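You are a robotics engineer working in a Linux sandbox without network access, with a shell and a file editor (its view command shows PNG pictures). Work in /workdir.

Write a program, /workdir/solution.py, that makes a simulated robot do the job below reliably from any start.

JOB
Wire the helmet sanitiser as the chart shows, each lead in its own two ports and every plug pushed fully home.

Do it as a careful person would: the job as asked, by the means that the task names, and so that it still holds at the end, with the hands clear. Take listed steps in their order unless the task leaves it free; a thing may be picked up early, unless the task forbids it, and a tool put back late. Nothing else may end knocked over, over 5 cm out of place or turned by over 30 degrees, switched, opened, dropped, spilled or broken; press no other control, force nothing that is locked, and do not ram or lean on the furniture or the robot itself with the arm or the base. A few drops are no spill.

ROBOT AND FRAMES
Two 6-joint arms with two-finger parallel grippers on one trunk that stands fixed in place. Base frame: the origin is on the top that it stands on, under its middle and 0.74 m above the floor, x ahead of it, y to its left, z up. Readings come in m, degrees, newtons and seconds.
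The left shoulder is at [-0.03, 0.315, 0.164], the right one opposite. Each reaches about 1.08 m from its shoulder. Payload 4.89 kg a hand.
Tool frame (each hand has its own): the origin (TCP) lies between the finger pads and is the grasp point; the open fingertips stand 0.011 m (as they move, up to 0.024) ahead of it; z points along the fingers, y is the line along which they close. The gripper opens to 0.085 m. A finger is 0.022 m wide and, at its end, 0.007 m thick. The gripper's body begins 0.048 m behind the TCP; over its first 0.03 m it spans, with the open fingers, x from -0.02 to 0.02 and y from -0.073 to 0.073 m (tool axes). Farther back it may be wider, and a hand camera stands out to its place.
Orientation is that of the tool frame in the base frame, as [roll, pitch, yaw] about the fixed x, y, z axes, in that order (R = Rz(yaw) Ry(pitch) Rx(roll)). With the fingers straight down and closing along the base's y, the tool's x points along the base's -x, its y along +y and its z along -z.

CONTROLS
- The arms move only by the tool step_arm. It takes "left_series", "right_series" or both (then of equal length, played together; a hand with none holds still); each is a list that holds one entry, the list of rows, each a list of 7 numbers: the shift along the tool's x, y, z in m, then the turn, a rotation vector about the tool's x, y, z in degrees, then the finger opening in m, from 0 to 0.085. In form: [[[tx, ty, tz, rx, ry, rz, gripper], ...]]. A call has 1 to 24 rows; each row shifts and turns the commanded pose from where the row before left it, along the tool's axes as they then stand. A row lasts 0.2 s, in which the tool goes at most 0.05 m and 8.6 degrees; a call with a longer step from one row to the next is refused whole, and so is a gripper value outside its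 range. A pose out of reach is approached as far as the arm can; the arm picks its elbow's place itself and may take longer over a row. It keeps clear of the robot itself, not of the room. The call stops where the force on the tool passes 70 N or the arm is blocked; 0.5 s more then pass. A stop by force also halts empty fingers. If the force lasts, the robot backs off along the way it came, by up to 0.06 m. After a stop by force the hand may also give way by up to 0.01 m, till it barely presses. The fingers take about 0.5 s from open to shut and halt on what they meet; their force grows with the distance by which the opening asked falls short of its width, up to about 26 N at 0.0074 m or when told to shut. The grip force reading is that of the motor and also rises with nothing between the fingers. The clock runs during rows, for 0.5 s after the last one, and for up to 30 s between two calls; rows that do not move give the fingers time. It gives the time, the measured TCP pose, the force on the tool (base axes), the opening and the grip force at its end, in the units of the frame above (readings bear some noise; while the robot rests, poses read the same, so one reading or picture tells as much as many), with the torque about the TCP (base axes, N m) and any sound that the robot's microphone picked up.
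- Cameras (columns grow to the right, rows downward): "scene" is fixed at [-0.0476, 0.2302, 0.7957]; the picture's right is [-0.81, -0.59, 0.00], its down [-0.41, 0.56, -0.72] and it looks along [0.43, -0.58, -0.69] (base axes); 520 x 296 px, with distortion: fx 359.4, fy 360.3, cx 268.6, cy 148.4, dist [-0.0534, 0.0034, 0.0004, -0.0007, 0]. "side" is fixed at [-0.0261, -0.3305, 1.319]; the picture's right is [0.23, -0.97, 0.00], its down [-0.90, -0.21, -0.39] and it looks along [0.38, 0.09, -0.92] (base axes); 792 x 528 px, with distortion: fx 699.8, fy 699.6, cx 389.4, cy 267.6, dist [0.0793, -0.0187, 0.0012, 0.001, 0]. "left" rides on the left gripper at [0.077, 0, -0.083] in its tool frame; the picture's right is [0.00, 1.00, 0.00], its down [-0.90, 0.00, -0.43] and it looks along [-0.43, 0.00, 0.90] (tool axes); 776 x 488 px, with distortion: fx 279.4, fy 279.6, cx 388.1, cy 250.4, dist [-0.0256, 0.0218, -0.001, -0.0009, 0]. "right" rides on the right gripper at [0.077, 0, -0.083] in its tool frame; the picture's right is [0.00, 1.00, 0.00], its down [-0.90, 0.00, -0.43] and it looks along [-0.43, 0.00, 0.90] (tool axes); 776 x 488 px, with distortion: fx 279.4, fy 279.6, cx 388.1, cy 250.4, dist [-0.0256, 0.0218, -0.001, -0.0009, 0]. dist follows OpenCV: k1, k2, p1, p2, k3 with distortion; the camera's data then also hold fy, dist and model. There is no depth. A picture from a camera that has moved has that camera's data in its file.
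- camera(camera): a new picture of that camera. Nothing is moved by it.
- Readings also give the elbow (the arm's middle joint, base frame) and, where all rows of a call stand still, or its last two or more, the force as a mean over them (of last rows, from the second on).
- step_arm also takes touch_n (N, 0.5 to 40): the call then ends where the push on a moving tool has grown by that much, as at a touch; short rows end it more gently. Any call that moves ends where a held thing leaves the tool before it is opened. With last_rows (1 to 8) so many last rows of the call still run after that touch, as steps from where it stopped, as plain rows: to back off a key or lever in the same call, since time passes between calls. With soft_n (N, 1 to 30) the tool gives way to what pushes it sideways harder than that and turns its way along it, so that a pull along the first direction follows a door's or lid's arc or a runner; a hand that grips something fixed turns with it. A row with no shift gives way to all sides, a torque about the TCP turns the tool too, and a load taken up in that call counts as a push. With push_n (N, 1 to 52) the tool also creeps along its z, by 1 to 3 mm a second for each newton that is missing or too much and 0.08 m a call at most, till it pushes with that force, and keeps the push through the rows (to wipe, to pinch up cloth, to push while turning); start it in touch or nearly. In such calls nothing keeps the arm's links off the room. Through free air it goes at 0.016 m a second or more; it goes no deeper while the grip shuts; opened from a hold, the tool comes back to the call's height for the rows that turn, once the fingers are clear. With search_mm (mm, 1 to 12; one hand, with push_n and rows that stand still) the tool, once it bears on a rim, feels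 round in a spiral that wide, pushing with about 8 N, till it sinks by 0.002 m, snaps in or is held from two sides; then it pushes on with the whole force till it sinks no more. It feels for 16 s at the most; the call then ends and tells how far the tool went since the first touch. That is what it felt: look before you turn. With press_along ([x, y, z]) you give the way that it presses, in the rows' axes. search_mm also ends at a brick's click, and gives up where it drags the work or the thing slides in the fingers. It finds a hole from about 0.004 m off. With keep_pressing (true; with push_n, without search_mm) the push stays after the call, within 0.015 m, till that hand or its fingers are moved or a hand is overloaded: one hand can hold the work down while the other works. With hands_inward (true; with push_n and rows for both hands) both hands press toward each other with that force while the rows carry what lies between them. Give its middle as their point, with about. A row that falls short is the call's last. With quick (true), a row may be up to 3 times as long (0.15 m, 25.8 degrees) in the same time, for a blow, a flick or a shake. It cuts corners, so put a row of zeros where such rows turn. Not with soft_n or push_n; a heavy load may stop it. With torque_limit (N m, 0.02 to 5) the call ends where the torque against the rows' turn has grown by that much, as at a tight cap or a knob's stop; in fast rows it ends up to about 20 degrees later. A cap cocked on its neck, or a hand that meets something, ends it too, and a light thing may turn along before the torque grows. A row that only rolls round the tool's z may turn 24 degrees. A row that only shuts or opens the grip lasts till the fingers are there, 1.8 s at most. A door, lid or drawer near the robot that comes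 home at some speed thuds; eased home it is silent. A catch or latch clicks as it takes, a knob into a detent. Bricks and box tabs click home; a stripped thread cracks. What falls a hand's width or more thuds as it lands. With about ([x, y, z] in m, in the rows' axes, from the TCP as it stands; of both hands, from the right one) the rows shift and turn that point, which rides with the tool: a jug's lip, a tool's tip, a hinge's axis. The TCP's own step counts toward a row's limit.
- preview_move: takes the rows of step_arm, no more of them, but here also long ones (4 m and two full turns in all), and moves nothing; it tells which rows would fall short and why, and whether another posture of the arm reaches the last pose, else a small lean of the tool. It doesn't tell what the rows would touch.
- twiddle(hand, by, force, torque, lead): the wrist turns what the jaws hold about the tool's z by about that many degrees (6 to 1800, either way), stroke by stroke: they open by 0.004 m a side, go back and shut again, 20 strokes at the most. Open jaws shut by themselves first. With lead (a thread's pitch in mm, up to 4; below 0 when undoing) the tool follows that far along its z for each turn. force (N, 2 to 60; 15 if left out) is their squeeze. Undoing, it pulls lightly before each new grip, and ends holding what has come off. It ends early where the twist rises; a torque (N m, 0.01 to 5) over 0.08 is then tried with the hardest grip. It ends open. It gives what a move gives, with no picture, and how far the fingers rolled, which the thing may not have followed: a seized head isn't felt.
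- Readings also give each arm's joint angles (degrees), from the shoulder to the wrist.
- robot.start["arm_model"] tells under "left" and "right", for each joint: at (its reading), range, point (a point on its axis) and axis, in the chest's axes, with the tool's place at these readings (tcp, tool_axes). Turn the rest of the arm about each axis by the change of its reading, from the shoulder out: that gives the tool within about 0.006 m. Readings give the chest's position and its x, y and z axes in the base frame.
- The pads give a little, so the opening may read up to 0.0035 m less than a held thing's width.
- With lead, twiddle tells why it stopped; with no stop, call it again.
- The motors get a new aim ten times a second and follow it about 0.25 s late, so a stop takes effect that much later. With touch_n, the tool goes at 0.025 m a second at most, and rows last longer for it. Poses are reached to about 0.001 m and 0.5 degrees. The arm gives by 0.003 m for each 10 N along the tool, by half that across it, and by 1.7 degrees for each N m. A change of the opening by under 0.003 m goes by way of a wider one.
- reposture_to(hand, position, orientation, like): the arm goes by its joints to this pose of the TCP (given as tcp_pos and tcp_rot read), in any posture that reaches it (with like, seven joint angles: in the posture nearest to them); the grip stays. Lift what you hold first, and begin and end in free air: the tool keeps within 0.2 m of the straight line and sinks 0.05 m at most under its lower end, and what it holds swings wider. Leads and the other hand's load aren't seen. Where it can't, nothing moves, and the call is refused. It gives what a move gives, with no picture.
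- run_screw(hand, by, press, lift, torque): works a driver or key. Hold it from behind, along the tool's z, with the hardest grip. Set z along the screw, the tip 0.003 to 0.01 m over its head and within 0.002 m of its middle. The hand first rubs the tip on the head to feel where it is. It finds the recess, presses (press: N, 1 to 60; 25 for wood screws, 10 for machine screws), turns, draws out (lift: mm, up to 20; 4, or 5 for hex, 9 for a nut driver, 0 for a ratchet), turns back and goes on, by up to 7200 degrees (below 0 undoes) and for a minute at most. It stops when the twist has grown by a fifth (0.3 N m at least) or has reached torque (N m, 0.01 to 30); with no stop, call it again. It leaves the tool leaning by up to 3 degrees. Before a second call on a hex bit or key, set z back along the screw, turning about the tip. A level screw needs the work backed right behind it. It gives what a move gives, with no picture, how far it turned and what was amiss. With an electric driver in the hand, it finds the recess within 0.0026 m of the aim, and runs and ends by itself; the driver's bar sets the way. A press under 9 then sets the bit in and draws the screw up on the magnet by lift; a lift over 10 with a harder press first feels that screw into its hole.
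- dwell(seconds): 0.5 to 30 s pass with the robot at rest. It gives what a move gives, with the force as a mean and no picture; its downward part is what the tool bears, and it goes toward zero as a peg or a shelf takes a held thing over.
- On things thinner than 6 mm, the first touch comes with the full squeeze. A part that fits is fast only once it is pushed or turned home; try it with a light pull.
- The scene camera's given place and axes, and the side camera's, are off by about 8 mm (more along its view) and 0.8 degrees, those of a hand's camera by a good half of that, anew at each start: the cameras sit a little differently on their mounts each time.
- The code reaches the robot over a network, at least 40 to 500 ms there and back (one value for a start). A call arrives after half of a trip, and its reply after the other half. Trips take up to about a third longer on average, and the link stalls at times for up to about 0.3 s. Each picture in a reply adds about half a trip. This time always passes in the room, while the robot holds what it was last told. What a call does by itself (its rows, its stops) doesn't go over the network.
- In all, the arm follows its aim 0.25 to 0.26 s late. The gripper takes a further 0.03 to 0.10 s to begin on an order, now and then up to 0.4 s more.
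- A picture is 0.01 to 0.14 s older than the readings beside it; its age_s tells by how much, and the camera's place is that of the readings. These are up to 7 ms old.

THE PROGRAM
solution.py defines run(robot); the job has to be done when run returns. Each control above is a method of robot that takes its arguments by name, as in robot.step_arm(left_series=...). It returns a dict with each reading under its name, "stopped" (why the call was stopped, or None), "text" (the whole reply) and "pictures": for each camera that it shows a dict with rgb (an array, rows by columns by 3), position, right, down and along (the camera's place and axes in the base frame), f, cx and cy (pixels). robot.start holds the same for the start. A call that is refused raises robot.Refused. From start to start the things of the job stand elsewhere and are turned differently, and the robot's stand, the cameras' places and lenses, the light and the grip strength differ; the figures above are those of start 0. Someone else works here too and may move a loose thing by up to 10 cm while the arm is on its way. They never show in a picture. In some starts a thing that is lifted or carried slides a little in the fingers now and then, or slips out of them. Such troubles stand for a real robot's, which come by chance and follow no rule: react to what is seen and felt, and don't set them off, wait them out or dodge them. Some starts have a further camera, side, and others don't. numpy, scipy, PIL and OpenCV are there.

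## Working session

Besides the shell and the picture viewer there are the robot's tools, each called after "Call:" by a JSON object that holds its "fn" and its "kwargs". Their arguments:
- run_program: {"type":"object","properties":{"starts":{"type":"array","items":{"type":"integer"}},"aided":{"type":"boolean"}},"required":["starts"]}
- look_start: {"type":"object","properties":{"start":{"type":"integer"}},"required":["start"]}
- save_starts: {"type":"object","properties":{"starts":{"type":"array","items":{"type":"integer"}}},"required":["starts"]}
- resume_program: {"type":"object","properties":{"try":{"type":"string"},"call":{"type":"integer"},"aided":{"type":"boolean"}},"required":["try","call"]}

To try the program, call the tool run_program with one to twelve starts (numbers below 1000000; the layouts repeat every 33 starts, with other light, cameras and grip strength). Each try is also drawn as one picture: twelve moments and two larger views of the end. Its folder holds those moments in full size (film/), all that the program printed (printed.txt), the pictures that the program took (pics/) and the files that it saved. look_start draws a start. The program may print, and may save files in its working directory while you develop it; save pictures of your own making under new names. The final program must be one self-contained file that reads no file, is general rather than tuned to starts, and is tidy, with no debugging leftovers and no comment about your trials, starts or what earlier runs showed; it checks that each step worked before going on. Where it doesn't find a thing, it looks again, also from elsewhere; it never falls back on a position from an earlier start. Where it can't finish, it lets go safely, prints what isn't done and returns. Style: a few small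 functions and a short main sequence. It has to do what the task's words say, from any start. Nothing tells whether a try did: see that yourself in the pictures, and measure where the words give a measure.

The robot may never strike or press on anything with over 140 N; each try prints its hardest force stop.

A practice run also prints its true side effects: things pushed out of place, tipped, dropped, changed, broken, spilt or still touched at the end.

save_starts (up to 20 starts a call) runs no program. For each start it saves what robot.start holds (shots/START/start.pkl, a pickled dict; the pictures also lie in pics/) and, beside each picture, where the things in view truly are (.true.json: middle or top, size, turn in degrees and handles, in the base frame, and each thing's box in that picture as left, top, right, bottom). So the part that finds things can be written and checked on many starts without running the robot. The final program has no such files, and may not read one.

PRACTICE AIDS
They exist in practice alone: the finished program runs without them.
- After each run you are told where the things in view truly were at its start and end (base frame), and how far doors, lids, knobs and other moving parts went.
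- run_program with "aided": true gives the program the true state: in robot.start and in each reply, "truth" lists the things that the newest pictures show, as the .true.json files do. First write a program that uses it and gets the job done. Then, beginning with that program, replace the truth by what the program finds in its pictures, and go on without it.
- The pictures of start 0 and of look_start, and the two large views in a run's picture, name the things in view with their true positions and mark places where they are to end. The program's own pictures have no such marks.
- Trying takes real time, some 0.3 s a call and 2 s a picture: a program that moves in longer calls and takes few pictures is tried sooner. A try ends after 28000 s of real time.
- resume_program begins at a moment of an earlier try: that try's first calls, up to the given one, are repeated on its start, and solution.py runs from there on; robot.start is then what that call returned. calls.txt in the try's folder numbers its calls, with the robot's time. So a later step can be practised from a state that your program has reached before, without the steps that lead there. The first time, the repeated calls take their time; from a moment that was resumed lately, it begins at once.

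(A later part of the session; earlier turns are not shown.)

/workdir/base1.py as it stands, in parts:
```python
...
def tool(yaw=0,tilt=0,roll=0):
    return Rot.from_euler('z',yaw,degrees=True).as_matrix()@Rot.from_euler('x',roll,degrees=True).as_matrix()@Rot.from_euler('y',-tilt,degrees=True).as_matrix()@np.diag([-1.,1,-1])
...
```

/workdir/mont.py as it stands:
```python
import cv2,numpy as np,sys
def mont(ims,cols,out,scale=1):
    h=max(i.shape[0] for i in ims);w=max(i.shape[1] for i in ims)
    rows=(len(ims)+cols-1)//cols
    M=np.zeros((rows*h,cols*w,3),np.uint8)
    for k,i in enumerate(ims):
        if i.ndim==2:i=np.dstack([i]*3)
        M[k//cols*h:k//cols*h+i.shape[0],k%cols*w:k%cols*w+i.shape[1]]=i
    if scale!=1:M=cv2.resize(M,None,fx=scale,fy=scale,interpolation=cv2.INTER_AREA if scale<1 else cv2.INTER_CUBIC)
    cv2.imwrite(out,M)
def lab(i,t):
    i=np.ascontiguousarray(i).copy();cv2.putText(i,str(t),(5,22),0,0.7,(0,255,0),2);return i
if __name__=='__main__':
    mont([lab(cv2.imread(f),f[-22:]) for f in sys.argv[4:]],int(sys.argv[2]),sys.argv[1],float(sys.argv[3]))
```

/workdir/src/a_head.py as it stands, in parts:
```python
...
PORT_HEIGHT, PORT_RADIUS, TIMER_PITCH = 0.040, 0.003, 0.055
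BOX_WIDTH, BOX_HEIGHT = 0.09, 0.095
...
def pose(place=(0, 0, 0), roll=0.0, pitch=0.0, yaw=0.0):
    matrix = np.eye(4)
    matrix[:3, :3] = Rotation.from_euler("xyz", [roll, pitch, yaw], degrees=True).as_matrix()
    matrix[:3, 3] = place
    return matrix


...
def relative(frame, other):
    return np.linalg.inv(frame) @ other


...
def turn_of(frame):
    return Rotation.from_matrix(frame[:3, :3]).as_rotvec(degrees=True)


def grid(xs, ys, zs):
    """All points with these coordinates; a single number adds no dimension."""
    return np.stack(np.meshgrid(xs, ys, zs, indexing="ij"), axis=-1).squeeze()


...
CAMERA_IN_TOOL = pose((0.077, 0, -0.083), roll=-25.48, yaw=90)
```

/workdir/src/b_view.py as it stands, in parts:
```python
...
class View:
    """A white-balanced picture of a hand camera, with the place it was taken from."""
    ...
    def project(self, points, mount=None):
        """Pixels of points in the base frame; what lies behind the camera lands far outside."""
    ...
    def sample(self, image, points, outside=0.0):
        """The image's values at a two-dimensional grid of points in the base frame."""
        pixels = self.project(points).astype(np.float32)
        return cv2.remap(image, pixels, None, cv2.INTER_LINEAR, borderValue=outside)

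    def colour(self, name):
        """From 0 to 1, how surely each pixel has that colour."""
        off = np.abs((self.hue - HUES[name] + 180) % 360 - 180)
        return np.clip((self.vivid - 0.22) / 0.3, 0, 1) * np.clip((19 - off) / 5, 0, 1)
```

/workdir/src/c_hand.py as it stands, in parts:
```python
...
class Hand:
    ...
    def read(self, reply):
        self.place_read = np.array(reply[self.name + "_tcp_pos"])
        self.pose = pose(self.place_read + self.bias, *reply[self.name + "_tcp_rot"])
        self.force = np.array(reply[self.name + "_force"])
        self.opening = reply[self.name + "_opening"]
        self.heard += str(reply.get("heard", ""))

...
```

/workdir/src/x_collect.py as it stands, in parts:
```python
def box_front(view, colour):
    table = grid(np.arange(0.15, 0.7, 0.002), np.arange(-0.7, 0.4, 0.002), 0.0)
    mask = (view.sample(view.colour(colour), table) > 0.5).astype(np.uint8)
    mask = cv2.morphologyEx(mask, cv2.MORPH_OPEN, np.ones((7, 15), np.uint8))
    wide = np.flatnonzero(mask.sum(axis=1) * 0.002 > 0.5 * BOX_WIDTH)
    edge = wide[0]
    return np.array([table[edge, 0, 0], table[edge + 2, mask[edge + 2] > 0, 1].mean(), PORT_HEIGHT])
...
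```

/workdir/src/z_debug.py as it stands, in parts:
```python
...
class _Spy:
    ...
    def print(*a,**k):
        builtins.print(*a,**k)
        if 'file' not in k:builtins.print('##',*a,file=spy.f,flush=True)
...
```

Call:
{"fn": "run_program", "kwargs": {"starts": [0,2,3,7,10,15,20,23,26,32], "aided": true}}

```text
start 0: the program crashed; ended at 6 s after 3 calls; force stops 0; side effects: none; picture: runs/008_start0/film.png
truly, at the start (base frame, m): red lead middle [0.251, -0.245, 0.003]; red plug middle [0.372, -0.013, 0.007], turned 91.0 degrees; red plug middle [0.38, -0.473, 0.007], turned 91.0 degrees; yellow lead middle [0.298, -0.233, 0.003]; yellow plug middle [0.376, -0.066, 0.007], turned 90.0 degrees; yellow plug middle [0.41, -0.393, 0.007], turned 93.0 degrees; blue lead middle [0.297, -0.204, 0.005]; blue plug middle [0.373, -0.109, 0.007], turned 86.0 degrees; blue plug middle [0.364, -0.305, 0.007], turned 89.0 degrees; wiring chart middle [0.642, -0.202, 0.303], turned -91.0 degrees; worn pad middle [0.355, 0.152, 0.021], turned -90.0 degrees; pad board middle [0.355, 0.152, 0.004], turned -90.0 degrees; polisher leaflet middle [0.641, 0.25, 0.303], turned -90.0 degrees; spindle thumb nut middle [0.38, 0.3, 0.109], turned -90.0 degrees; clamp flange middle [0.38, 0.3, 0.097], turned -90.0 degrees; new pad middle [0.38, 0.3, 0.081], turned -90.0 degrees
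truly, at the end (base frame, m): red lead middle [0.251, -0.245, 0.003]; red plug middle [0.372, -0.013, 0.007], turned 91.0 degrees; red plug middle [0.38, -0.473, 0.007], turned 91.0 degrees; yellow lead middle [0.298, -0.233, 0.003]; yellow plug middle [0.376, -0.066, 0.007], turned 90.0 degrees; yellow plug middle [0.41, -0.393, 0.007], turned 93.0 degrees; blue lead middle [0.297, -0.204, 0.005]; blue plug middle [0.373, -0.109, 0.007], turned 86.0 degrees; blue plug middle [0.364, -0.305, 0.007], turned 89.0 degrees; spindle thumb nut middle [0.38, 0.3, 0.109], turned -90.0 degrees; clamp flange middle [0.38, 0.3, 0.097], turned -90.0 degrees; new pad middle [0.38, 0.3, 0.081], turned -90.0 degrees; spindle polisher middle [0.38, 0.3, 0.058], turned -90.0 degrees; polisher leaflet middle [0.641, 0.25, 0.303], turned -90.0 degrees; worn pad middle [0.355, 0.152, 0.021], turned -90.0 degrees; pad board middle [0.355, 0.152, 0.004], turned -90.0 degrees
Traceback (most recent call last):
  File "solution.py", line 265, in run
    try:_run(spy)
        ~~~~^^^^^
  File "solution.py", line 215, in run
    v=R.look();oz,uv=box_front(v,'teal'),box_front(v,'purple');print(oz*1000,uv*1000)
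                     ~~~~~~~~~^^^^^^^^^^
  File "solution.py", line 202, in box_front
    edge = wide[0]
           ~~~~^^^
IndexError: index 0 is out of bounds for axis 0 with size 0

start 2: the program ran to its end; ended at 50 s after 49 calls; force stops 0; side effects: none; picture: runs/008_start2/film.png
truly, at the start (base frame, m): red lead middle [0.212, -0.104, 0.003]; red plug middle [0.316, 0.136, 0.007], turned 101.0 degrees; red plug middle [0.365, -0.321, 0.007], turned 96.0 degrees; yellow lead middle [0.209, -0.098, 0.003]; yellow plug middle [0.335, 0.047, 0.007], turned 80.0 degrees; yellow plug middle [0.278, -0.277, 0.007], turned 77.0 degrees; blue lead middle [0.218, -0.121, 0.003]; blue plug middle [0.28, -0.017, 0.007], turned 91.0 degrees; blue plug middle [0.294, -0.218, 0.007], turned 94.0 degrees; wiring chart middle [0.591, -0.12, 0.303], turned -90.0 degrees; polisher leaflet middle [0.591, 0.35, 0.303], turned -90.0 degrees; worn pad middle [0.305, 0.252, 0.021], turned -90.0 degrees; pad board middle [0.305, 0.252, 0.004], turned -90.0 degrees; spindle thumb nut middle [0.33, 0.4, 0.109], turned -90.0 degrees; clamp flange middle [0.33, 0.4, 0.097], turned -90.0 degrees
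truly, at the end (base frame, m): red lead middle [0.212, -0.104, 0.003]; red plug middle [0.316, 0.136, 0.007], turned 101.0 degrees; red plug middle [0.365, -0.321, 0.007], turned 96.0 degrees; yellow lead middle [0.209, -0.098, 0.003]; yellow plug middle [0.335, 0.047, 0.007], turned 80.0 degrees; yellow plug middle [0.278, -0.277, 0.007], turned 77.0 degrees; blue lead middle [0.218, -0.121, 0.003]; blue plug middle [0.28, -0.017, 0.007], turned 91.0 degrees; blue plug middle [0.294, -0.218, 0.007], turned 94.0 degrees; wiring chart middle [0.591, -0.12, 0.303], turned -90.0 degrees
[394. 131.  40.] [ 394. -230.   40.]

start 3: the program crashed; ended at 8 s after 3 calls; force stops 0; side effects: none; picture: runs/008_start3/film.png
truly, at the start (base frame, m): red lead middle [0.248, -0.25, 0.003]; red plug middle [0.357, -0.012, 0.007], turned 94.0 degrees; red plug middle [0.388, -0.471, 0.007], turned 94.0 degrees; yellow lead middle [0.263, -0.231, 0.003]; yellow plug middle [0.376, -0.076, 0.007], turned 85.0 degrees; yellow plug middle [0.344, -0.405, 0.007], turned 85.0 degrees; blue lead middle [0.322, -0.275, 0.003]; blue plug middle [0.384, -0.17, 0.007], turned 95.0 degrees; blue plug middle [0.401, -0.369, 0.007], turned 95.0 degrees; wiring chart middle [0.652, -0.215, 0.303], turned -90.0 degrees; polisher leaflet middle [0.641, 0.25, 0.303], turned -90.0 degrees; worn pad middle [0.355, 0.152, 0.021], turned -90.0 degrees; pad board middle [0.355, 0.152, 0.004], turned -90.0 degrees; spindle thumb nut middle [0.38, 0.3, 0.109], turned -90.0 degrees; clamp flange middle [0.38, 0.3, 0.097], turned -90.0 degrees; new pad middle [0.38, 0.3, 0.081], turned -90.0 degrees
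truly, at the end (base frame, m): red lead middle [0.248, -0.25, 0.003]; red plug middle [0.357, -0.012, 0.007], turned 94.0 degrees; red plug middle [0.388, -0.471, 0.007], turned 94.0 degrees; yellow lead middle [0.263, -0.231, 0.003]; yellow plug middle [0.376, -0.076, 0.007], turned 85.0 degrees; yellow plug middle [0.344, -0.405, 0.007], turned 85.0 degrees; blue lead middle [0.322, -0.275, 0.003]; blue plug middle [0.384, -0.17, 0.007], turned 95.0 degrees; blue plug middle [0.401, -0.369, 0.007], turned 95.0 degrees; spindle thumb nut middle [0.38, 0.3, 0.109], turned -90.0 degrees; clamp flange middle [0.38, 0.3, 0.097], turned -90.0 degrees; new pad middle [0.38, 0.3, 0.081], turned -90.0 degrees; spindle polisher middle [0.38, 0.3, 0.058], turned -90.0 degrees; polisher leaflet middle [0.641, 0.25, 0.303], turned -90.0 degrees; worn pad middle [0.355, 0.152, 0.021], turned -90.0 degrees; pad board middle [0.355, 0.152, 0.004], turned -90.0 degrees
Traceback (most recent call last):
  File "solution.py", line 265, in run
    try:_run(spy)
        ~~~~^^^^^
  File "solution.py", line 215, in run
    v=R.look();oz,uv=box_front(v,'teal'),box_front(v,'purple');print(oz*1000,uv*1000)
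                     ~~~~~~~~~^^^^^^^^^^
  File "solution.py", line 202, in box_front
    edge = wide[0]
           ~~~~^^^
IndexError: index 0 is out of bounds for axis 0 with size 0

start 7: the program ran to its end; ended at 53 s after 49 calls; force stops 0; side effects: none; picture: runs/008_start7/film.png
truly, at the start (base frame, m): red lead middle [0.208, -0.131, 0.003]; red plug middle [0.347, 0.091, 0.007], turned 86.0 degrees; red plug middle [0.319, -0.368, 0.007], turned 86.0 degrees; yellow lead middle [0.229, -0.14, 0.003]; yellow plug middle [0.32, 0.028, 0.007], turned 92.0 degrees; yellow plug middle [0.332, -0.301, 0.007], turned 92.0 degrees; blue lead middle [0.238, -0.155, 0.003]; blue plug middle [0.317, -0.062, 0.007], turned 85.0 degrees; blue plug middle [0.3, -0.261, 0.007], turned 85.0 degrees; wiring chart middle [0.601, -0.16, 0.303], turned -90.0 degrees; polisher leaflet middle [0.591, 0.3, 0.303], turned -90.0 degrees; worn pad middle [0.305, 0.202, 0.021], turned -90.0 degrees; pad board middle [0.305, 0.202, 0.004], turned -90.0 degrees
truly, at the end (base frame, m): red lead middle [0.208, -0.131, 0.003]; red plug middle [0.347, 0.091, 0.007], turned 86.0 degrees; red plug middle [0.319, -0.368, 0.007], turned 86.0 degrees; yellow lead middle [0.229, -0.14, 0.003]; yellow plug middle [0.32, 0.028, 0.007], turned 92.0 degrees; yellow plug middle [0.332, -0.301, 0.007], turned 92.0 degrees; blue lead middle [0.238, -0.155, 0.003]; blue plug middle [0.317, -0.062, 0.007], turned 85.0 degrees; blue plug middle [0.3, -0.261, 0.007], turned 85.0 degrees; wiring chart middle [0.601, -0.16, 0.303], turned -90.0 degrees; liner drier leaflet middle [0.218, -0.276, -0.222], turned -103.0 degrees
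[396.  92.  40.] [ 398. -279.   40.]

start 10: the program ran to its end; ended at 51 s after 50 calls; force stops 0; side effects: none; picture: runs/008_start10/film.png
truly, at the start (base frame, m): red lead middle [0.211, -0.254, 0.003]; red plug middle [0.323, -0.023, 0.007], turned 94.0 degrees; red plug middle [0.349, -0.479, 0.007], turned 92.0 degrees; yellow lead middle [0.194, -0.214, 0.003]; yellow plug middle [0.31, -0.062, 0.007], turned 82.0 degrees; yellow plug middle [0.271, -0.39, 0.007], turned 81.0 degrees; blue lead middle [0.208, -0.2, 0.005]; blue plug middle [0.305, -0.129, 0.007], turned 68.0 degrees; blue plug middle [0.245, -0.319, 0.007], turned 69.0 degrees; wiring chart middle [0.603, -0.226, 0.303], turned -90.0 degrees; polisher leaflet middle [0.591, 0.25, 0.303], turned -90.0 degrees; worn pad middle [0.305, 0.152, 0.021], turned -90.0 degrees; pad board middle [0.305, 0.152, 0.004], turned -90.0 degrees; spindle thumb nut middle [0.33, 0.3, 0.109], turned -90.0 degrees; clamp flange middle [0.33, 0.3, 0.097], turned -90.0 degrees; new pad middle [0.33, 0.3, 0.081], turned -90.0 degrees
truly, at the end (base frame, m): red lead middle [0.211, -0.254, 0.003]; red plug middle [0.323, -0.023, 0.007], turned 94.0 degrees; red plug middle [0.349, -0.479, 0.007], turned 92.0 degrees; yellow lead middle [0.194, -0.214, 0.003]; yellow plug middle [0.31, -0.062, 0.007], turned 82.0 degrees; yellow plug middle [0.271, -0.39, 0.007], turned 81.0 degrees; blue lead middle [0.208, -0.2, 0.005]; blue plug middle [0.305, -0.129, 0.007], turned 68.0 degrees; blue plug middle [0.245, -0.319, 0.007], turned 69.0 degrees; wiring chart middle [0.603, -0.226, 0.303], turned -90.0 degrees
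[396.  37.  40.] [ 400. -331.   40.]

start 15: the program crashed; ended at 47 s after 33 calls; force stops 1, the hardest at 76 N; side effects: none; picture: runs/008_start15/film.png
truly, at the start (base frame, m): red lead middle [0.232, -0.306, 0.003]; red plug middle [0.345, -0.07, 0.007], turned 93.0 degrees; red plug middle [0.369, -0.529, 0.007], turned 93.0 degrees; yellow lead middle [0.284, -0.296, 0.003]; yellow plug middle [0.371, -0.125, 0.007], turned 95.0 degrees; yellow plug middle [0.397, -0.454, 0.007], turned 90.0 degrees; blue lead middle [0.322, -0.321, 0.003]; blue plug middle [0.372, -0.204, 0.007], turned 106.0 degrees; blue plug middle [0.407, -0.404, 0.007], turned 105.0 degrees; wiring chart middle [0.648, -0.277, 0.303], turned -91.0 degrees; polisher leaflet middle [0.641, 0.2, 0.303], turned -90.0 degrees; worn pad middle [0.355, 0.102, 0.021], turned -90.0 degrees; pad board middle [0.355, 0.102, 0.004], turned -90.0 degrees; spindle thumb nut middle [0.38, 0.25, 0.109], turned -90.0 degrees; clamp flange middle [0.38, 0.25, 0.097], turned -90.0 degrees; new pad middle [0.38, 0.25, 0.081], turned -90.0 degrees
truly, at the end (base frame, m): red lead middle [0.232, -0.306, 0.003]; red plug middle [0.345, -0.07, 0.007], turned 93.0 degrees; red plug middle [0.369, -0.529, 0.007], turned 93.0 degrees; yellow lead middle [0.284, -0.296, 0.003]; yellow plug middle [0.371, -0.125, 0.007], turned 95.0 degrees; yellow plug middle [0.397, -0.454, 0.007], turned 90.0 degrees; blue lead middle [0.322, -0.321, 0.003]; blue plug middle [0.372, -0.204, 0.007], turned 106.0 degrees; blue plug middle [0.407, -0.404, 0.007], turned 105.0 degrees; worn pad middle [0.355, 0.102, 0.021], turned -90.0 degrees; pad board middle [0.355, 0.102, 0.004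], turned -90.0 degrees; spindle thumb nut middle [0.38, 0.25, 0.109], turned -90.0 degrees; clamp flange middle [0.38, 0.25, 0.097], turned -90.0 degrees; new pad middle [0.38, 0.25, 0.081], turned -90.0 degrees; polisher leaflet middle [0.641, 0.2, 0.303], turned -90.0 degrees; spindle polisher middle [0.38, 0.25, 0.058], turned -90.0 degrees
[542.  -7.  40.] [ 472. -435.   40.]
Traceback (most recent call last):
  File "solution.py", line 265, in run
    try:_run(spy)
        ~~~~^^^^^
  File "solution.py", line 226, in run
    shots(L,[(oz,25,0,0,0.07)]+cal+[(uv,25,0,0,0.07),(fan,25,-20,-20,0.07)])
    ~~~~~^^^^^^^^^^^^^^^^^^^^^^^^^^^^^^^^^^^^^^^^^^^^^^^^^^^^^^^^^^^^^^^^^^^
  File "solution.py", line 220, in shots
    if H.reaches(T):H.move(T);H.look()
                    ~~~~~~^^^
  File "solution.py", line 172, in move
    raise Setback(trouble)
<run_path>.Setback: stopped in row 2 (left hand): the force on the tool passed its limit at 76 N (the readings are from after the stop); the commanded pose is now the measured one

start 20: the program ran to its end; ended at 65 s after 49 calls; force stops 0; side effects: none; picture: runs/008_start20/film.png
truly, at the start (base frame, m): red lead middle [0.165, -0.111, 0.003]; red plug middle [0.268, 0.13, 0.007], turned 95.0 degrees; red plug middle [0.31, -0.328, 0.007], turned 95.0 degrees; yellow lead middle [0.236, -0.109, 0.003]; yellow plug middle [0.364, 0.034, 0.007], turned 79.0 degrees; yellow plug middle [0.301, -0.29, 0.007], turned 79.0 degrees; blue lead middle [0.196, -0.019, 0.003]; blue plug middle [0.279, 0.071, 0.007], turned 83.0 degrees; blue plug middle [0.254, -0.127, 0.007], turned 83.0 degrees; wiring chart middle [0.591, -0.194, 0.303], turned -89.0 degrees; polisher leaflet middle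 [0.591, 0.35, 0.303], turned -90.0 degrees
truly, at the end (base frame, m): red lead middle [0.165, -0.111, 0.003]; red plug middle [0.268, 0.13, 0.007], turned 95.0 degrees; red plug middle [0.31, -0.328, 0.007], turned 95.0 degrees; yellow lead middle [0.236, -0.109, 0.003]; yellow plug middle [0.364, 0.034, 0.007], turned 79.0 degrees; yellow plug middle [0.301, -0.29, 0.007], turned 79.0 degrees; blue lead middle [0.196, -0.019, 0.003]; blue plug middle [0.279, 0.071, 0.007], turned 83.0 degrees; blue plug middle [0.254, -0.127, 0.007], turned 83.0 degrees; wiring chart middle [0.591, -0.194, 0.303], turned -89.0 degrees; liner drier leaflet middle [0.201, -0.233, -0.222], turned -97.0 degrees
[398. 142.  40.] [ 400. -234.   40.]

start 23: the program ran to its end; ended at 56 s after 49 calls; force stops 0; side effects: none; picture: runs/008_start23/film.png
truly, at the start (base frame, m): red lead middle [0.097, -0.067, 0.003]; red plug middle [0.259, 0.138, 0.007], turned 80.0 degrees; red plug middle [0.182, -0.315, 0.007], turned 80.0 degrees; yellow lead middle [0.162, -0.11, 0.003]; yellow plug middle [0.266, 0.051, 0.007], turned 88.0 degrees; yellow plug middle [0.253, -0.279, 0.007], turned 88.0 degrees; blue lead middle [0.185, -0.093, 0.003]; blue plug middle [0.275, -0.009, 0.007], turned 78.0 degrees; blue plug middle [0.235, -0.205, 0.007], turned 78.0 degrees; wiring chart middle [0.541, -0.12, 0.303], turned -90.0 degrees; polisher leaflet middle [0.541, 0.35, 0.303], turned -90.0 degrees; worn pad middle [0.255, 0.252, 0.021], turned -90.0 degrees
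truly, at the end (base frame, m): red lead middle [0.097, -0.067, 0.003]; red plug middle [0.259, 0.138, 0.007], turned 80.0 degrees; red plug middle [0.182, -0.315, 0.007], turned 80.0 degrees; yellow lead middle [0.162, -0.11, 0.003]; yellow plug middle [0.266, 0.051, 0.007], turned 88.0 degrees; yellow plug middle [0.253, -0.279, 0.007], turned 88.0 degrees; blue lead middle [0.185, -0.093, 0.003]; blue plug middle [0.275, -0.009, 0.007], turned 78.0 degrees; blue plug middle [0.235, -0.205, 0.007], turned 78.0 degrees; wiring chart middle [0.541, -0.12, 0.303], turned -90.0 degrees; liner drier leaflet middle [0.144, -0.242, -0.222], turned -89.0 degrees
[360. 128.  40.] [ 352.  -230.4   40. ]

start 26: the program ran to its end; ended at 57 s after 49 calls; force stops 0; side effects: none; picture: runs/008_start26/film.png
truly, at the start (base frame, m): red lead middle [0.162, -0.112, 0.003]; red plug middle [0.311, 0.104, 0.007], turned 86.0 degrees; red plug middle [0.267, -0.355, 0.007], turned 85.0 degrees; yellow lead middle [0.21, -0.039, 0.004]; yellow plug middle [0.255, 0.151, 0.007], turned 110.0 degrees; yellow plug middle [0.352, -0.164, 0.007], turned 108.0 degrees; blue lead middle [0.227, -0.114, 0.003]; blue plug middle [0.305, -0.021, 0.007], turned 85.0 degrees; blue plug middle [0.29, -0.22, 0.007], turned 84.0 degrees; wiring chart middle [0.591, -0.12, 0.303], turned -90.0 degrees; polisher leaflet middle [0.591, 0.35, 0.303], turned -90.0 degrees; worn pad middle [0.305, 0.252, 0.021], turned -90.0 degrees
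truly, at the end (base frame, m): red lead middle [0.162, -0.112, 0.003]; red plug middle [0.311, 0.104, 0.007], turned 86.0 degrees; red plug middle [0.267, -0.355, 0.007], turned 85.0 degrees; yellow lead middle [0.21, -0.039, 0.004]; yellow plug middle [0.255, 0.151, 0.007], turned 110.0 degrees; yellow plug middle [0.352, -0.164, 0.007], turned 108.0 degrees; blue lead middle [0.227, -0.114, 0.003]; blue plug middle [0.305, -0.021, 0.007], turned 85.0 degrees; blue plug middle [0.29, -0.22, 0.007], turned 84.0 degrees; wiring chart middle [0.591, -0.12, 0.303], turned -90.0 degrees
[388. 146.  40.] [ 392. -227.   40.]

start 32: the program ran to its end; ended at 47 s after 49 calls; force stops 0; side effects: none; picture: runs/008_start32/film.png
truly, at the start (base frame, m): red lead middle [0.128, -0.091, 0.003]; red plug middle [0.275, 0.125, 0.007], turned 84.0 degrees; red plug middle [0.23, -0.332, 0.007], turned 84.0 degrees; yellow lead middle [0.186, -0.116, 0.003]; yellow plug middle [0.252, 0.063, 0.007], turned 100.0 degrees; yellow plug middle [0.311, -0.261, 0.007], turned 100.0 degrees; blue lead middle [0.21, -0.125, 0.003]; blue plug middle [0.267, -0.017, 0.007], turned 98.0 degrees; blue plug middle [0.293, -0.215, 0.007], turned 98.0 degrees; wiring chart middle [0.541, -0.162, 0.303], turned -91.0 degrees; polisher leaflet middle [0.541, 0.35, 0.303], turned -90.0 degrees
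truly, at the end (base frame, m): red lead middle [0.128, -0.091, 0.003]; red plug middle [0.275, 0.125, 0.007], turned 84.0 degrees; red plug middle [0.23, -0.332, 0.007], turned 84.0 degrees; yellow lead middle [0.186, -0.116, 0.003]; yellow plug middle [0.252, 0.063, 0.007], turned 100.0 degrees; yellow plug middle [0.311, -0.261, 0.007], turned 100.0 degrees; blue lead middle [0.21, -0.125, 0.003]; blue plug middle [0.267, -0.017, 0.007], turned 98.0 degrees; blue plug middle [0.293, -0.215, 0.007], turned 98.0 degrees; wiring chart middle [0.541, -0.162, 0.303], turned -91.0 degrees
[352. 124.  40.] [ 348. -212.   40.]
```

```bash
cd /workdir; python3 -c "
import pickle
from mont import *
ims=[]
for s,idx in ((0,[0]),(15,[0,-1]),(23,[0,8]),(10,[8])):
    L=pickle.load(open(f'runs/008_start{s}/log.pkl','rb'))
    ims+=[lab(L[i]['pic']['rgb'][...,::-1],f'{s} {i}') for i in idx]
L=pickle.load(open(f'runs/008_start7/log.pkl','rb'))
ims+=[lab(L[i]['pic']['rgb'][...,::-1],f'7 {i}') for i in (1,2,3,4,6,15)]
mont(ims,3,'v/a.png',0.6)
"; grep -h skip runs/008*/printed.txt | cut -c1-100
```

```text
(no output)
```

View /workdir/v/a.png

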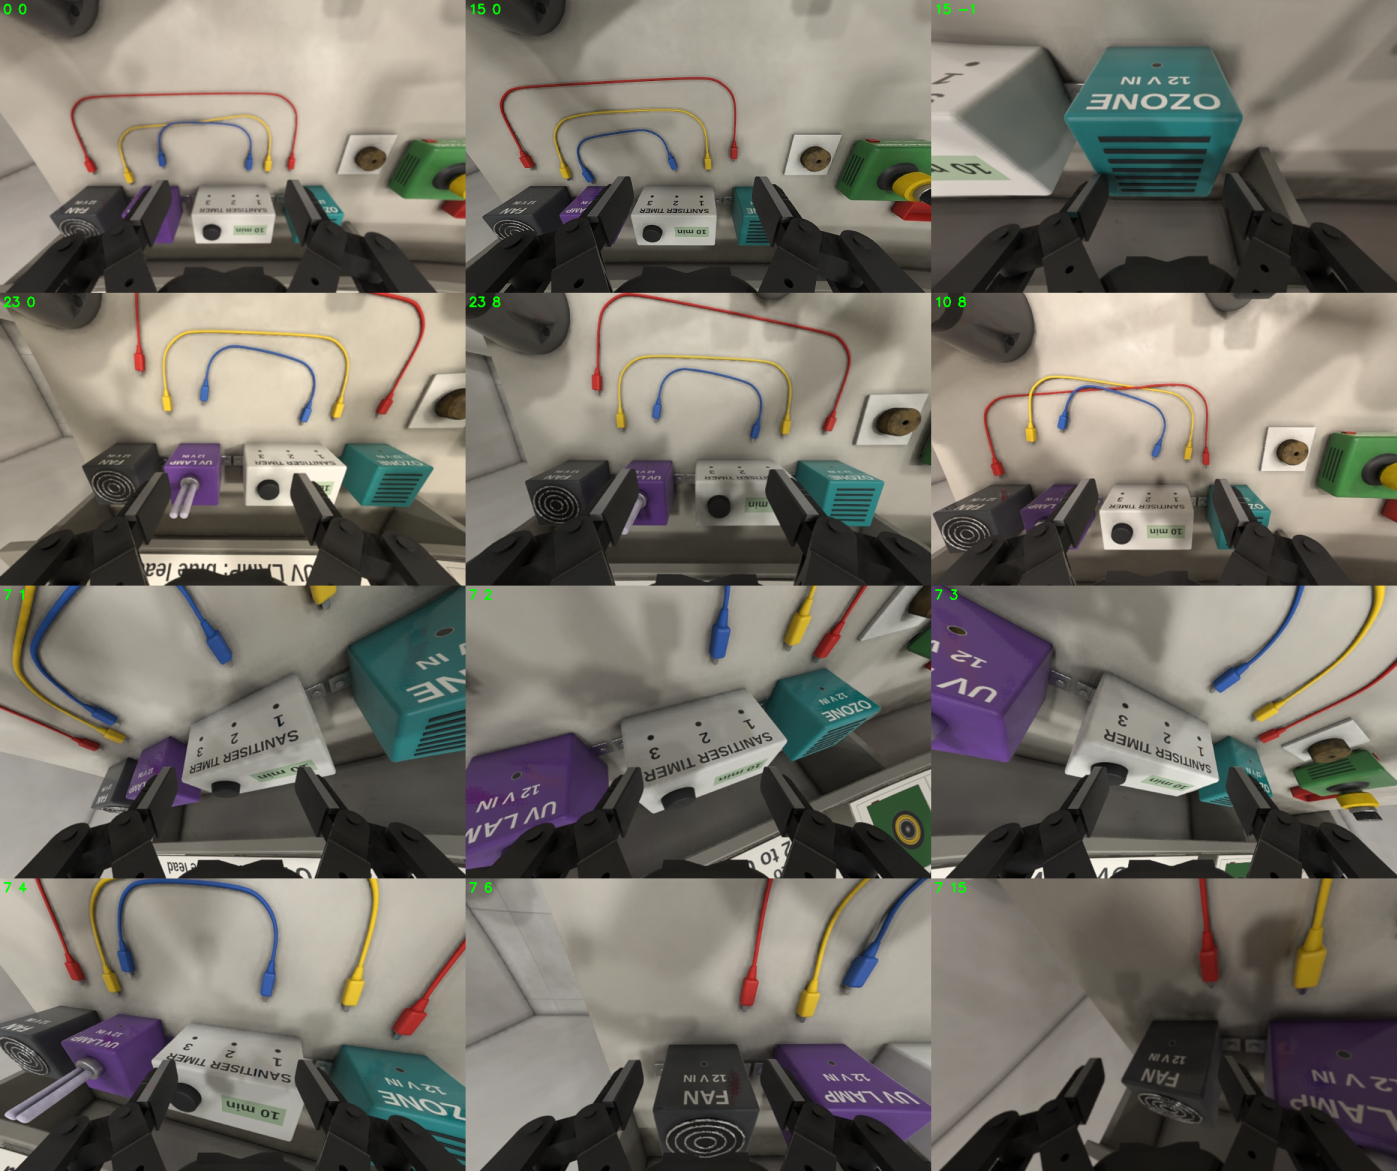

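```bash
cd /workdir; cat > t1.py <<'E'
import pickle
exec(open('src/a_head.py').read()+open('src/b_view.py').read()+open('src/x_collect.py').read())
from mont import *
np.set_printoptions(precision=1,suppress=True,linewidth=200)
ims=[]
for s in (2,7,10,20,23,26,32):
    L=pickle.load(open(f'runs/008_start{s}/log.pkl','rb'))
    V=[View(l['pic'],np.zeros(6)) for l in L]
    oz,uv=box_front(V[0],'teal'),box_front(V[0],'purple');t=(oz+uv)/2;fan=uv-[0,.14,0]
    for i,P in ((1,t),(4,t),(5,uv),(6,fan),(7,fan),(9,oz),(12,t),(14,uv),(15,fan)):
        if i>=len(V): ims.append(np.zeros((10,10,3),np.uint8));continue
        g=grid(P[0],P[1]-np.arange(-.02,.02,.00025),P[2]-np.arange(-.028,.014,.00025)).transpose(1,0,2)
        im=V[i].sample(V[i].rgb,g);ims.append(np.clip(im*140/np.median(im.max(2)),0,255).astype(np.uint8)[...,::-1])
mont(ims,9,'v/a.png')
E
python3 t1.py
```

```text
(no output)
```

View /workdir/v/a.png

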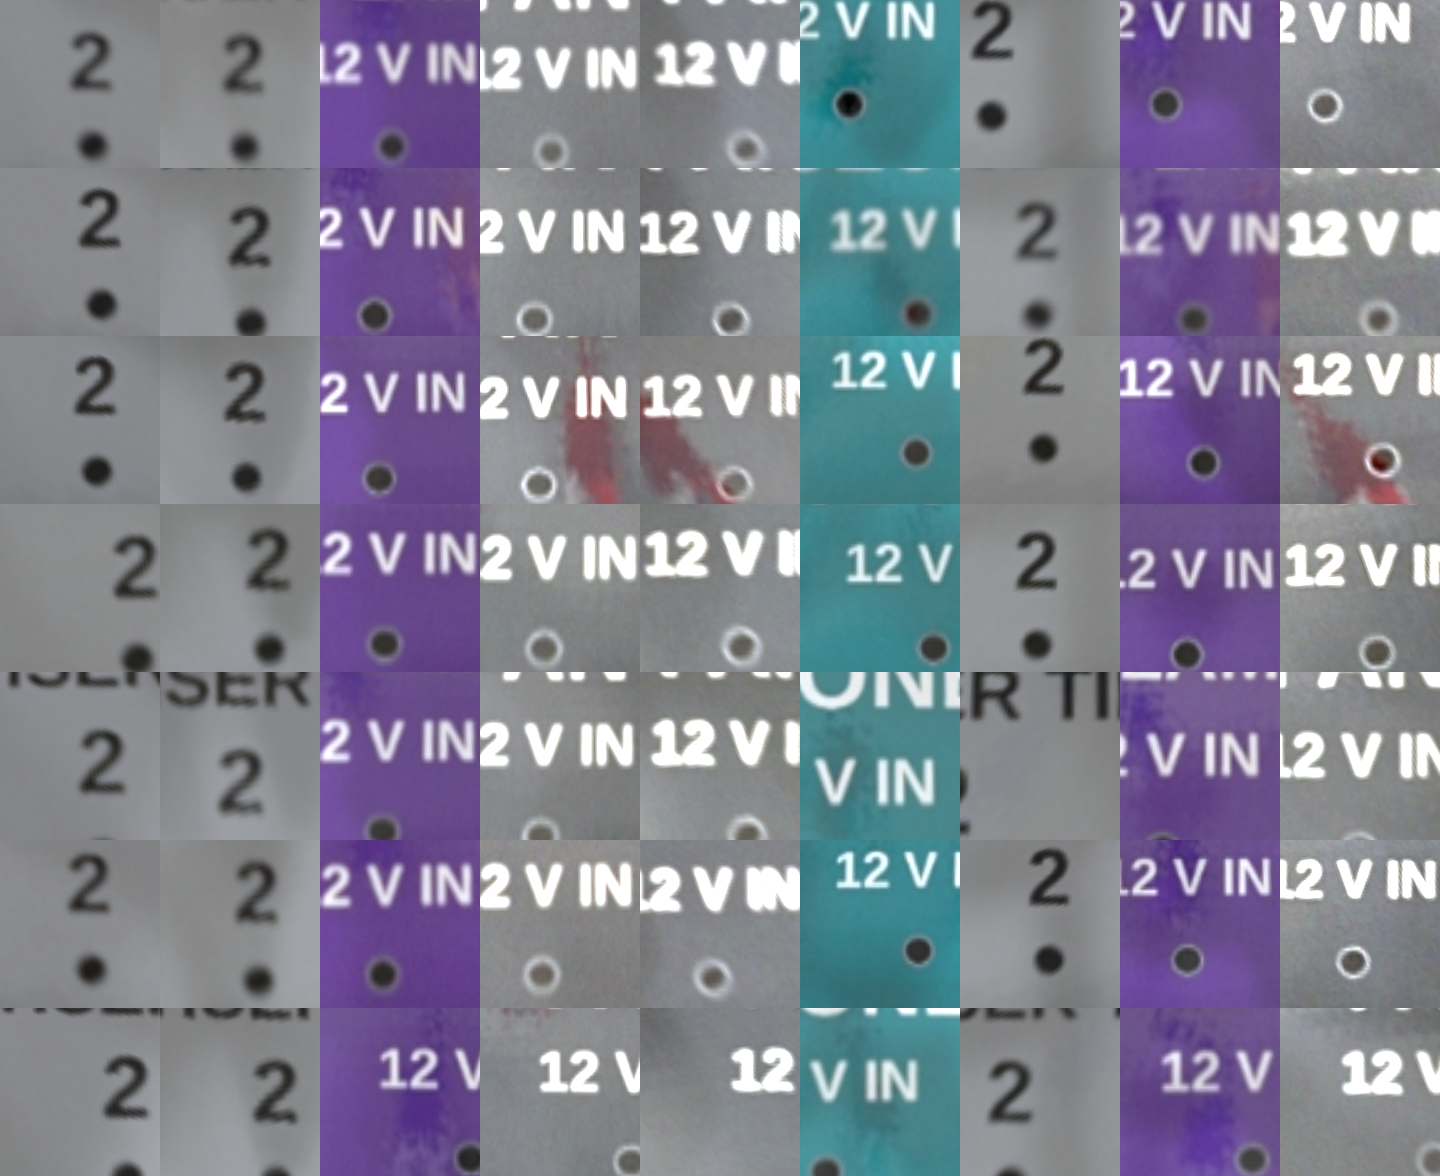

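```bash
cd /workdir; cat > src/d_ports.py <<'E'
# ---------------------------------------------------------------- the ports

def box_front(view, colour):
    """Roughly where the port of the box of that colour is, from the box's foot; or None."""
    table = grid(np.arange(0.15, 0.7, 0.002), np.arange(-0.7, 0.4, 0.002), 0.0)
    mask = (view.sample(view.colour(colour), table) > 0.3).astype(np.uint8)
    mask = cv2.morphologyEx(mask, cv2.MORPH_OPEN, np.ones((9, 12), np.uint8))
    edge = mask.any(axis=1).argmax()
    span = table[0, mask[edge + 5] > 0, 1]
    if not 0.8 < len(span) * 0.002 / BOX_WIDTH < 1.4:
        return None
    return np.array([table[edge, 0, 0], span.mean(), PORT_HEIGHT])


def hole_likeness(face, cell):
    """How much each spot of a face looks like a dark hole in a metal ring, from -1 to 1."""
    half = round(0.008 / cell)
    radius = np.hypot(*np.mgrid[-half:half + 1, -half:half + 1]) * cell
    hole, ring = radius < PORT_RADIUS, abs(radius - PORT_RADIUS - 0.0005) < 0.0005
    patterns = [cv2.GaussianBlur(np.float32(shine * ring - hole), (0, 0), 0.0005 / cell)
                for shine in (0.0, 1.0, 3.0, 10.0)]
    scores = [cv2.matchTemplate(face, pattern, cv2.TM_CCOEFF_NORMED) for pattern in patterns]
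    return np.pad(np.max(scores, axis=0), half)


def find_holes(view, guesses):
    """Pixels of one box's holes, from left to right, or [] unless all of them are seen."""
    cell = 0.0002
    x, y, z = np.mean(guesses, axis=0)
    reach = 0.04 + TIMER_PITCH * (len(guesses) - 1) / 2
    face = grid(x, y - np.arange(-reach, reach, cell), z + np.arange(-0.03, 0.03, cell))
    likeness = hole_likeness(view.sample(view.rgb[..., 2], face), cell)
    holes = []
    for _ in guesses:
        best = np.unravel_index(likeness.argmax(), likeness.shape)
        if likeness[best] < 0.72:
            return []
        near = np.linalg.norm(face - face[best], axis=2) < 0.01
        weights = np.clip(likeness[near] - 0.9 * likeness[best], 0, None)
        holes.append(np.average(face[near], axis=0, weights=weights))
        likeness[near] = 0
    holes.sort(key=lambda hole: -hole[1])
    if np.any(abs(np.diff(holes, axis=0) - (0, -TIMER_PITCH, 0)) > 0.008):
        return []
    return view.project(holes)


def adjust(ports, mounts, sightings):
    """Fits the ports and the cameras' mountings to the sightings; returns each one's miss."""
    names = list(ports)
    places = np.array([ports[name] for name in names])

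    def unpack(values):
        return values[:places.size].reshape(-1, 3), values[places.size:].reshape(-1, 6)

    def misses(values):
        points, tried = unpack(values)
        mount_of = {id(mount): new for mount, new in zip(mounts, tried)}
        pixels = [view.project(points[names.index(name)], mount_of[id(view.mount)]) - pixel
                  for name, view, pixel in sightings]
        return np.r_[np.ravel(pixels) / 0.15, (points[:, 2] - PORT_HEIGHT) / 0.0005,
                     np.ravel(points - places) / 0.05, np.ravel(tried / ([0.02] * 3 + [1.0] * 3))]

    fit = least_squares(misses, np.r_[places.ravel(), np.ravel(mounts)], loss="soft_l1",
                        f_scale=2.0, x_scale="jac", max_nfev=30)
    points, fitted = unpack(fit.x)
    ports.update(zip(names, points))
    for mount, new in zip(mounts, fitted):
        mount[:] = new
    return 0.15 * np.linalg.norm(fit.fun[:2 * len(sightings)].reshape(-1, 2), axis=1)


E
cat > t2.py <<'E'
import pickle,time
exec(open('src/a_head.py').read()+open('src/b_view.py').read()+open('src/d_ports.py').read().replace('PORT_HEIGHT) / 0.0005','PORT_HEIGHT) / 0.01').replace('        if likeness[best] < 0.72','        SC.append(round(float(likeness[best]),2))\n        if likeness[best] < 0.72').replace("    holes.sort","    SC.append('(%.2f)'%likeness.max())\n    holes.sort")+open('src/x_collect.py').read())
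np.set_printoptions(precision=1,suppress=True,linewidth=200)
for s in (2,7,10,20,23,26,32):
    L=pickle.load(open(f'runs/008_start{s}/log.pkl','rb'))
    M={'left':np.zeros(6),'right':np.zeros(6)}
    V=[View(l['pic'],M[l['hand']]) for l in L]
    oz,uv=box_front(V[0],'teal'),box_front(V[0],'purple');t=(oz+uv)/2;fan=uv-[0,.14,0]
    ports={'O':oz,'1':t+[0,.055,0],'2':t,'3':t-[0,.055,0],'U':uv,'F':fan};S=[];SC=[]
    t0=time.time()
    for i,ns in {2:'123',1:'123',3:'123',4:'123',5:'U',6:'F',7:'F',11:'123',10:'123',12:'123',13:'123',9:'O',14:'U',15:'F'}.items():
        if i>=len(V):continue
        SC.append('|'+ns)
        h=find_holes(V[i],[ports[n] for n in ns])
        if len(h)==0:print('miss',i,ns)
        S+=[(n,V[i],p) for n,p in zip(ns,h)]
        if i in (2,4,11,13):adjust(ports,list(M.values()),S)
    m=adjust(ports,list(M.values()),S)
    print(s,'%.1fs'%(time.time()-t0),*[p*1000 for p in ports.values()],'res %.2f %.2f'%(m.mean(),m.max()))
    print('   ',*[np.r_[x[:3]*1000,x[3:]] for x in M.values()])
    if s in(7,10,32):print('   ',*SC)
    for h in M:
        p2=dict(ports);m0=M[h].copy();m=adjust(p2,[M[h]],[x for x in S if x[1].mount is M[h]]);print('    only',h,(p2['2']-ports['2'])*1000,(M[h]-m0)[:3]*1000,'%.2f'%m.mean(),end='')
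    print()
E
python3 t2.py
```

```text
2 2.1s [388.9 136.5  39.7] [389.   11.9  39.1] [389.1 -43.5  39.3] [389.4 -98.8  39.3] [ 389.6 -223.5   39.4] [ 389.1 -363.1   39.5] res 0.42 0.99
    [-1.9 -4.   1.9  0.2 -0.1 -0.3] [ 4.1  2.6 -8.6  0.5  0.1 -0.3]
    only left [ 0.4 -0.5 -0.4] [-0.5 -0.6  1.8] 0.04    only right [-0.6  0.3  1.4] [-0.9  0.4  1. ] 0.10
7 2.2s [388.2  85.2  39.6] [388.2 -40.1  39.5] [388.4 -95.1  39.6] [ 388.7 -150.1   39.7] [ 387.1 -275.3   40.6] [ 387.9 -415.    40.1] res 0.31 0.89
    [ 1.9  0.6 -5.2 -0.3  0.1  0.5] [-3.5 -0.7 -0.9  0.1  0.4 -0.2]
    |123 0.95 0.94 0.92 (0.65) |123 0.96 0.96 0.95 (0.63) |123 0.95 0.95 0.94 (0.67) |123 0.95 0.95 0.94 (0.65) |U 0.97 (0.46) |F 0.84 (0.51) |F 0.82 (0.51) |123 0.96 0.95 0.95 (0.69) |123 0.96 0.96 0.94 (0.68) |123 0.97 0.95 0.93 (0.69) |123 0.96 0.94 0.93 (0.63) |O 0.96 (0.61) |U 0.97 (0.52) |F 0.89 (0.53)
    only left [ 0.5  0.3 -0.1] [0.1 0.1 0.2] 0.05    only right [-0.4 -0.3  0.8] [0.6 0.6 1.1] 0.04
miss 7 F
10 1.8s [389.8  34.9  39.7] [390.5 -90.3  38.6] [ 390.7 -145.3   39. ] [ 391.  -200.3   39.4] [ 391.9 -325.1   38.5] [ 390.9 -464.9   39.2] res 0.37 0.75
    [ 7.3 -3.2 -4.6  0.1 -0.2 -0.6] [-1.1 -1.1 -2.7  0.2  0.6 -0.2]
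    |123 0.96 0.95 0.93 (0.66) |123 0.96 0.96 0.94 (0.60) |123 0.97 0.96 0.95 (0.66) |123 0.96 0.96 0.96 (0.61) |U 0.93 (0.45) |F 0.83 (0.49) |F 0.59 |123 0.97 0.97 0.97 (0.59) |123 0.97 0.96 0.96 (0.61) |123 0.97 0.96 0.95 (0.64) |123 0.97 0.97 0.92 (0.61) |O 0.98 (0.49) |U 0.94 (0.50) |F 0.83 (0.50)
    only left [-0.5 -0.2 -0.9] [-1.6 -1.  -0.5] 0.07    only right [0.5 0.1 1.1] [1.5 1.1 1. ] 0.08
20 2.1s [388.4 134.4  39.5] [388.3   9.8  39.1] [388.2 -45.6  39.4] [ 388.2 -100.8   39.5] [ 389.6 -225.3   38.4] [ 388.  -365.2   39.8] res 0.27 0.58
    [ 4.1  0.3 -7.1  0.1  0.4 -0.1] [ 5.4 -1.7  3.5  0.3 -0.1  0. ]
    only left [ 0.3  0.1 -0.2] [ 0.2 -0.6  1.8] 0.03    only right [-0.2 -0.2  0.8] [0.4 0.9 0.2] 0.06
23 2.4s [340.4 134.6  39.2] [340.4   9.7  38.9] [340.7 -45.4  39.2] [ 341.  -100.4   39.6] [ 340.8 -225.2   39.2] [ 340.3 -365.    39.8] res 0.21 0.47
    [-2.5  5.4  8.3 -0.1  0.  -0.5] [ 1.7 -0.2  1.6 -0.1 -0.2 -0.4]
    only left [-0.2  0.  -0.5] [-0.6 -1.   0.3] 0.08    only right [ 0.3 -0.   0.8] [ 0.9  1.3 -0. ] 0.07
26 2.1s [388.1 134.3  40. ] [389.    9.2  39.3] [389.1 -46.1  39.2] [ 389.1 -101.3   39.4] [ 387.7 -226.    40.9] [ 389.  -365.8   39.6] res 0.27 0.69
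    [-1.6 -0.7 -2.7 -0.1 -0.1  0.1] [-4.   1.1  6.8 -0.6  0.3  0.3]
    only left [-0.2  0.6 -0.9] [-0.2 -2.4  1.3] 0.03    only right [ 0.1 -0.5  1. ] [ 0.1  1.7 -0.1] 0.06
32 2.3s [341.  134.7  39.5] [340.7   9.5  40.2] [340.7 -45.2  40. ] [340.6 -99.9  39.8] [ 342.4 -225.6   38.3] [ 340.6 -365.4   39.8] res 0.29 0.67
    [-0.3  1.6  2.5 -0.5 -0.3  0.5] [ 0.4  1.   3.2 -0.4  0.7 -0.5]
    |123 0.92 0.91 0.9 (0.61) |123 0.95 0.95 0.94 (0.61) |123 0.96 0.95 0.94 (0.65) |123 0.96 0.95 0.94 (0.61) |U 0.97 (0.46) |F 0.91 (0.49) |F 0.88 (0.50) |123 0.96 0.95 0.95 (0.66) |123 0.97 0.96 0.96 (0.63) |123 0.97 0.96 0.95 (0.66) |123 0.97 0.96 0.96 (0.62) |O 0.98 (0.49) |U 0.94 (0.47) |F 0.91 (0.54)
    only left [-0.5 -0.1 -0.9] [-1.2 -1.3 -0.7] 0.11    only right [0.4 0.1 1. ] [1.3 1.3 1. ] 0.07
```

```bash
cd /workdir; cat > t3.py <<'E'
import pickle,time,re
exec(open('src/a_head.py').read()+open('src/b_view.py').read()+open('src/d_ports.py').read().replace('PORT_HEIGHT) / 0.0005','PORT_HEIGHT) / 0.01')+open('src/x_collect.py').read())
np.set_printoptions(precision=1,suppress=True,linewidth=200)
for s in (2,7,10,23,26):
  L=pickle.load(open(f'runs/008_start{s}/log.pkl','rb'))
  tr=open(f'runs/008_start{s}/trace.txt').read().split('\n');T=[]
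  for a,b in zip(tr,tr[1:]):
      if 'PIC' in b:
          m=re.findall(r'\[(.*?)\]',a);T.append(pose(np.array(m[0].split(),float)/1000,*eval(m[1])))
  for mode in (1,2):
    M={'left':np.zeros(6),'right':np.zeros(6)}
    V=[View(l['pic'],M[l['hand']]) for l in L]
    if mode==1:print('rotdiff',np.abs([turn_of(relative(v.tool,t)) for v,t in zip(V,T)]).max(0)*10)
    for v,t in zip(V,T):
        t=t.copy()
        if mode==1:t[:3,:3]=v.tool[:3,:3]
        v.given=t@CAMERA_IN_TOOL
    oz,uv=box_front(V[0],'teal'),box_front(V[0],'purple');t=(oz+uv)/2;fan=uv-[0,.14,0]
    ports={'O':oz,'1':t+[0,.055,0],'2':t,'3':t-[0,.055,0],'U':uv,'F':fan};S=[]
    for i,ns in {2:'123',1:'123',3:'123',4:'123',5:'U',6:'F',7:'F',11:'123',10:'123',12:'123',13:'123',9:'O',14:'U',15:'F'}.items():
        if i>=len(V):continue
        h=find_holes(V[i],[ports[n] for n in ns])
        S+=[(n,V[i],p) for n,p in zip(ns,h)]
        if i in (2,4,11,13):adjust(ports,list(M.values()),S)
    m=adjust(ports,list(M.values()),S)
    print(s,mode,*[p*1000 for p in ports.values()],'res %.2f %.2f'%(m.mean(),m.max()))
    for h in M:
        p2=dict(ports);m0=M[h].copy();m=adjust(p2,[M[h]],[x for x in S if x[1].mount is M[h]]);print('    only',h,(p2['2']-ports['2'])*1000,(M[h]-m0)[:3]*1000,'%.2f'%m.mean(),end='')
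    print()
E
python3 t3.py
```

```text
rotdiff [1.5 1.  0.9]
2 1 [389.6 135.1  39.8] [389.5   9.9  39.8] [389.5 -44.9  39.7] [389.6 -99.5  39.7] [ 387.8 -225.1   41.1] [ 389.  -364.9   39.9] res 0.12 0.25
    only left [-0. -0.  0.] [ 0.1 -0.   0.5] 0.08    only right [ 0.1  0.1 -0.1] [-0.   0.1 -0.9] 0.07
2 2 [389.9 134.9  39.8] [389.6   9.6  40. ] [389.6 -45.1  40. ] [389.6 -99.6  40. ] [ 387.6 -225.2   41.5] [ 389.1 -365.1   40.1] res 0.13 0.25
    only left [-0.1 -0.1 -0.2] [ 0.  -0.2  0.4] 0.09    only right [0.1 0.1 0.2] [ 0.1  0.3 -0.5] 0.06
rotdiff [1.4 1.  0.6]
7 1 [389.8  85.   39.7] [389.6 -39.5  39.4] [389.9 -94.9  39.7] [ 390.2 -150.2   39.8] [ 391.5 -274.7   38. ] [ 390.  -414.7   39.8] res 0.16 0.47
    only left [-0.2  0.2 -0.1] [-0.4 -0.2  0. ] 0.09    only right [ 0.2 -0.2 -0.1] [ 0.2  0.1 -0.2] 0.03
7 2 [389.8  84.9  39.7] [389.5 -39.7  39.9] [389.7 -94.8  39.9] [ 389.8 -149.9   39.9] [ 391.2 -274.8   38.2] [ 389.8 -414.8   39.9] res 0.13 0.31
    only left [-0.2  0.1  0. ] [ 0.  -0.1  0.1] 0.06    only right [ 0.1 -0.1 -0. ] [ 0.   0.1 -0. ] 0.04
rotdiff [1.  0.9 1. ]
10 1 [390.4  34.7  39.8] [389.8 -90.4  40.4] [ 389.8 -145.1   40.4] [ 389.8 -199.7   40.3] [ 388.9 -325.3   41.1] [ 389.8 -465.2   40.3] res 0.14 0.29
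    only left [-0.  -0.4  0.3] [0.1 0.3 1.6] 0.05    only right [ 0.1  0.3 -0. ] [ 0.  -0.  -0.8] 0.07
10 2 [390.5  34.8  39.7] [390.  -90.1  40.5] [ 389.9 -144.9   40.4] [ 389.8 -199.6   40.3] [ 389.9 -325.1   40.4] [ 390.1 -465.1   40.1] res 0.15 0.31
    only left [-0.1 -0.4 -0.1] [-0.2 -0.1  1.2] 0.04    only right [0.1 0.3 0.5] [ 0.3  0.4 -0.5] 0.07
rotdiff [1.6 1.4 1.9]
23 1 [339.8 135.   39.2] [339.2   9.7  39.3] [339.5 -45.3  39.5] [ 339.7 -100.3   39.8] [ 340.3 -225.3   39. ] [ 338.8 -365.1   40.5] res 0.19 0.59
    only left [ 0.  -0.3  0.1] [-0.2 -0.1  1.4] 0.08    only right [0.  0.3 0.2] [ 0.4  0.1 -0.7] 0.12
23 2 [339.8 135.1  39.2] [339.3  10.1  39.4] [339.7 -45.   39.6] [ 340.  -100.1   39.8] [ 340.8 -225.    38.7] [ 339.  -365.    40.3] res 0.23 0.66
    only left [ 0.1 -0.4  0.2] [-0.3  0.2  1.7] 0.11    only right [-0.1  0.3  0.1] [ 0.3 -0.1 -0.6] 0.11
rotdiff [1.  0.7 0.9]
26 1 [389.4 135.2  40.1] [389.7   9.9  40.3] [389.5 -44.9  40.1] [389.1 -99.7  40.1] [ 389.5 -225.1   40.2] [ 390.  -365.2   40.1] res 0.17 0.39
    only left [ 0.   0.3 -0.5] [-0.1 -1.  -0.1] 0.04    only right [-0.  -0.2  0.3] [ 0.   0.7 -0.5] 0.11
26 2 [389.9 135.2  40.1] [389.9   9.6  40.7] [389.7 -44.9  40.6] [389.4 -99.4  40.6] [ 389.2 -225.    40.9] [ 389.9 -365.1   40.6] res 0.19 0.61
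    only left [ 0.   0.3 -0.5] [-0.2 -1.  -0.4] 0.04    only right [ 0.  -0.2  0.2] [-0.1  0.5 -0.5] 0.15
```

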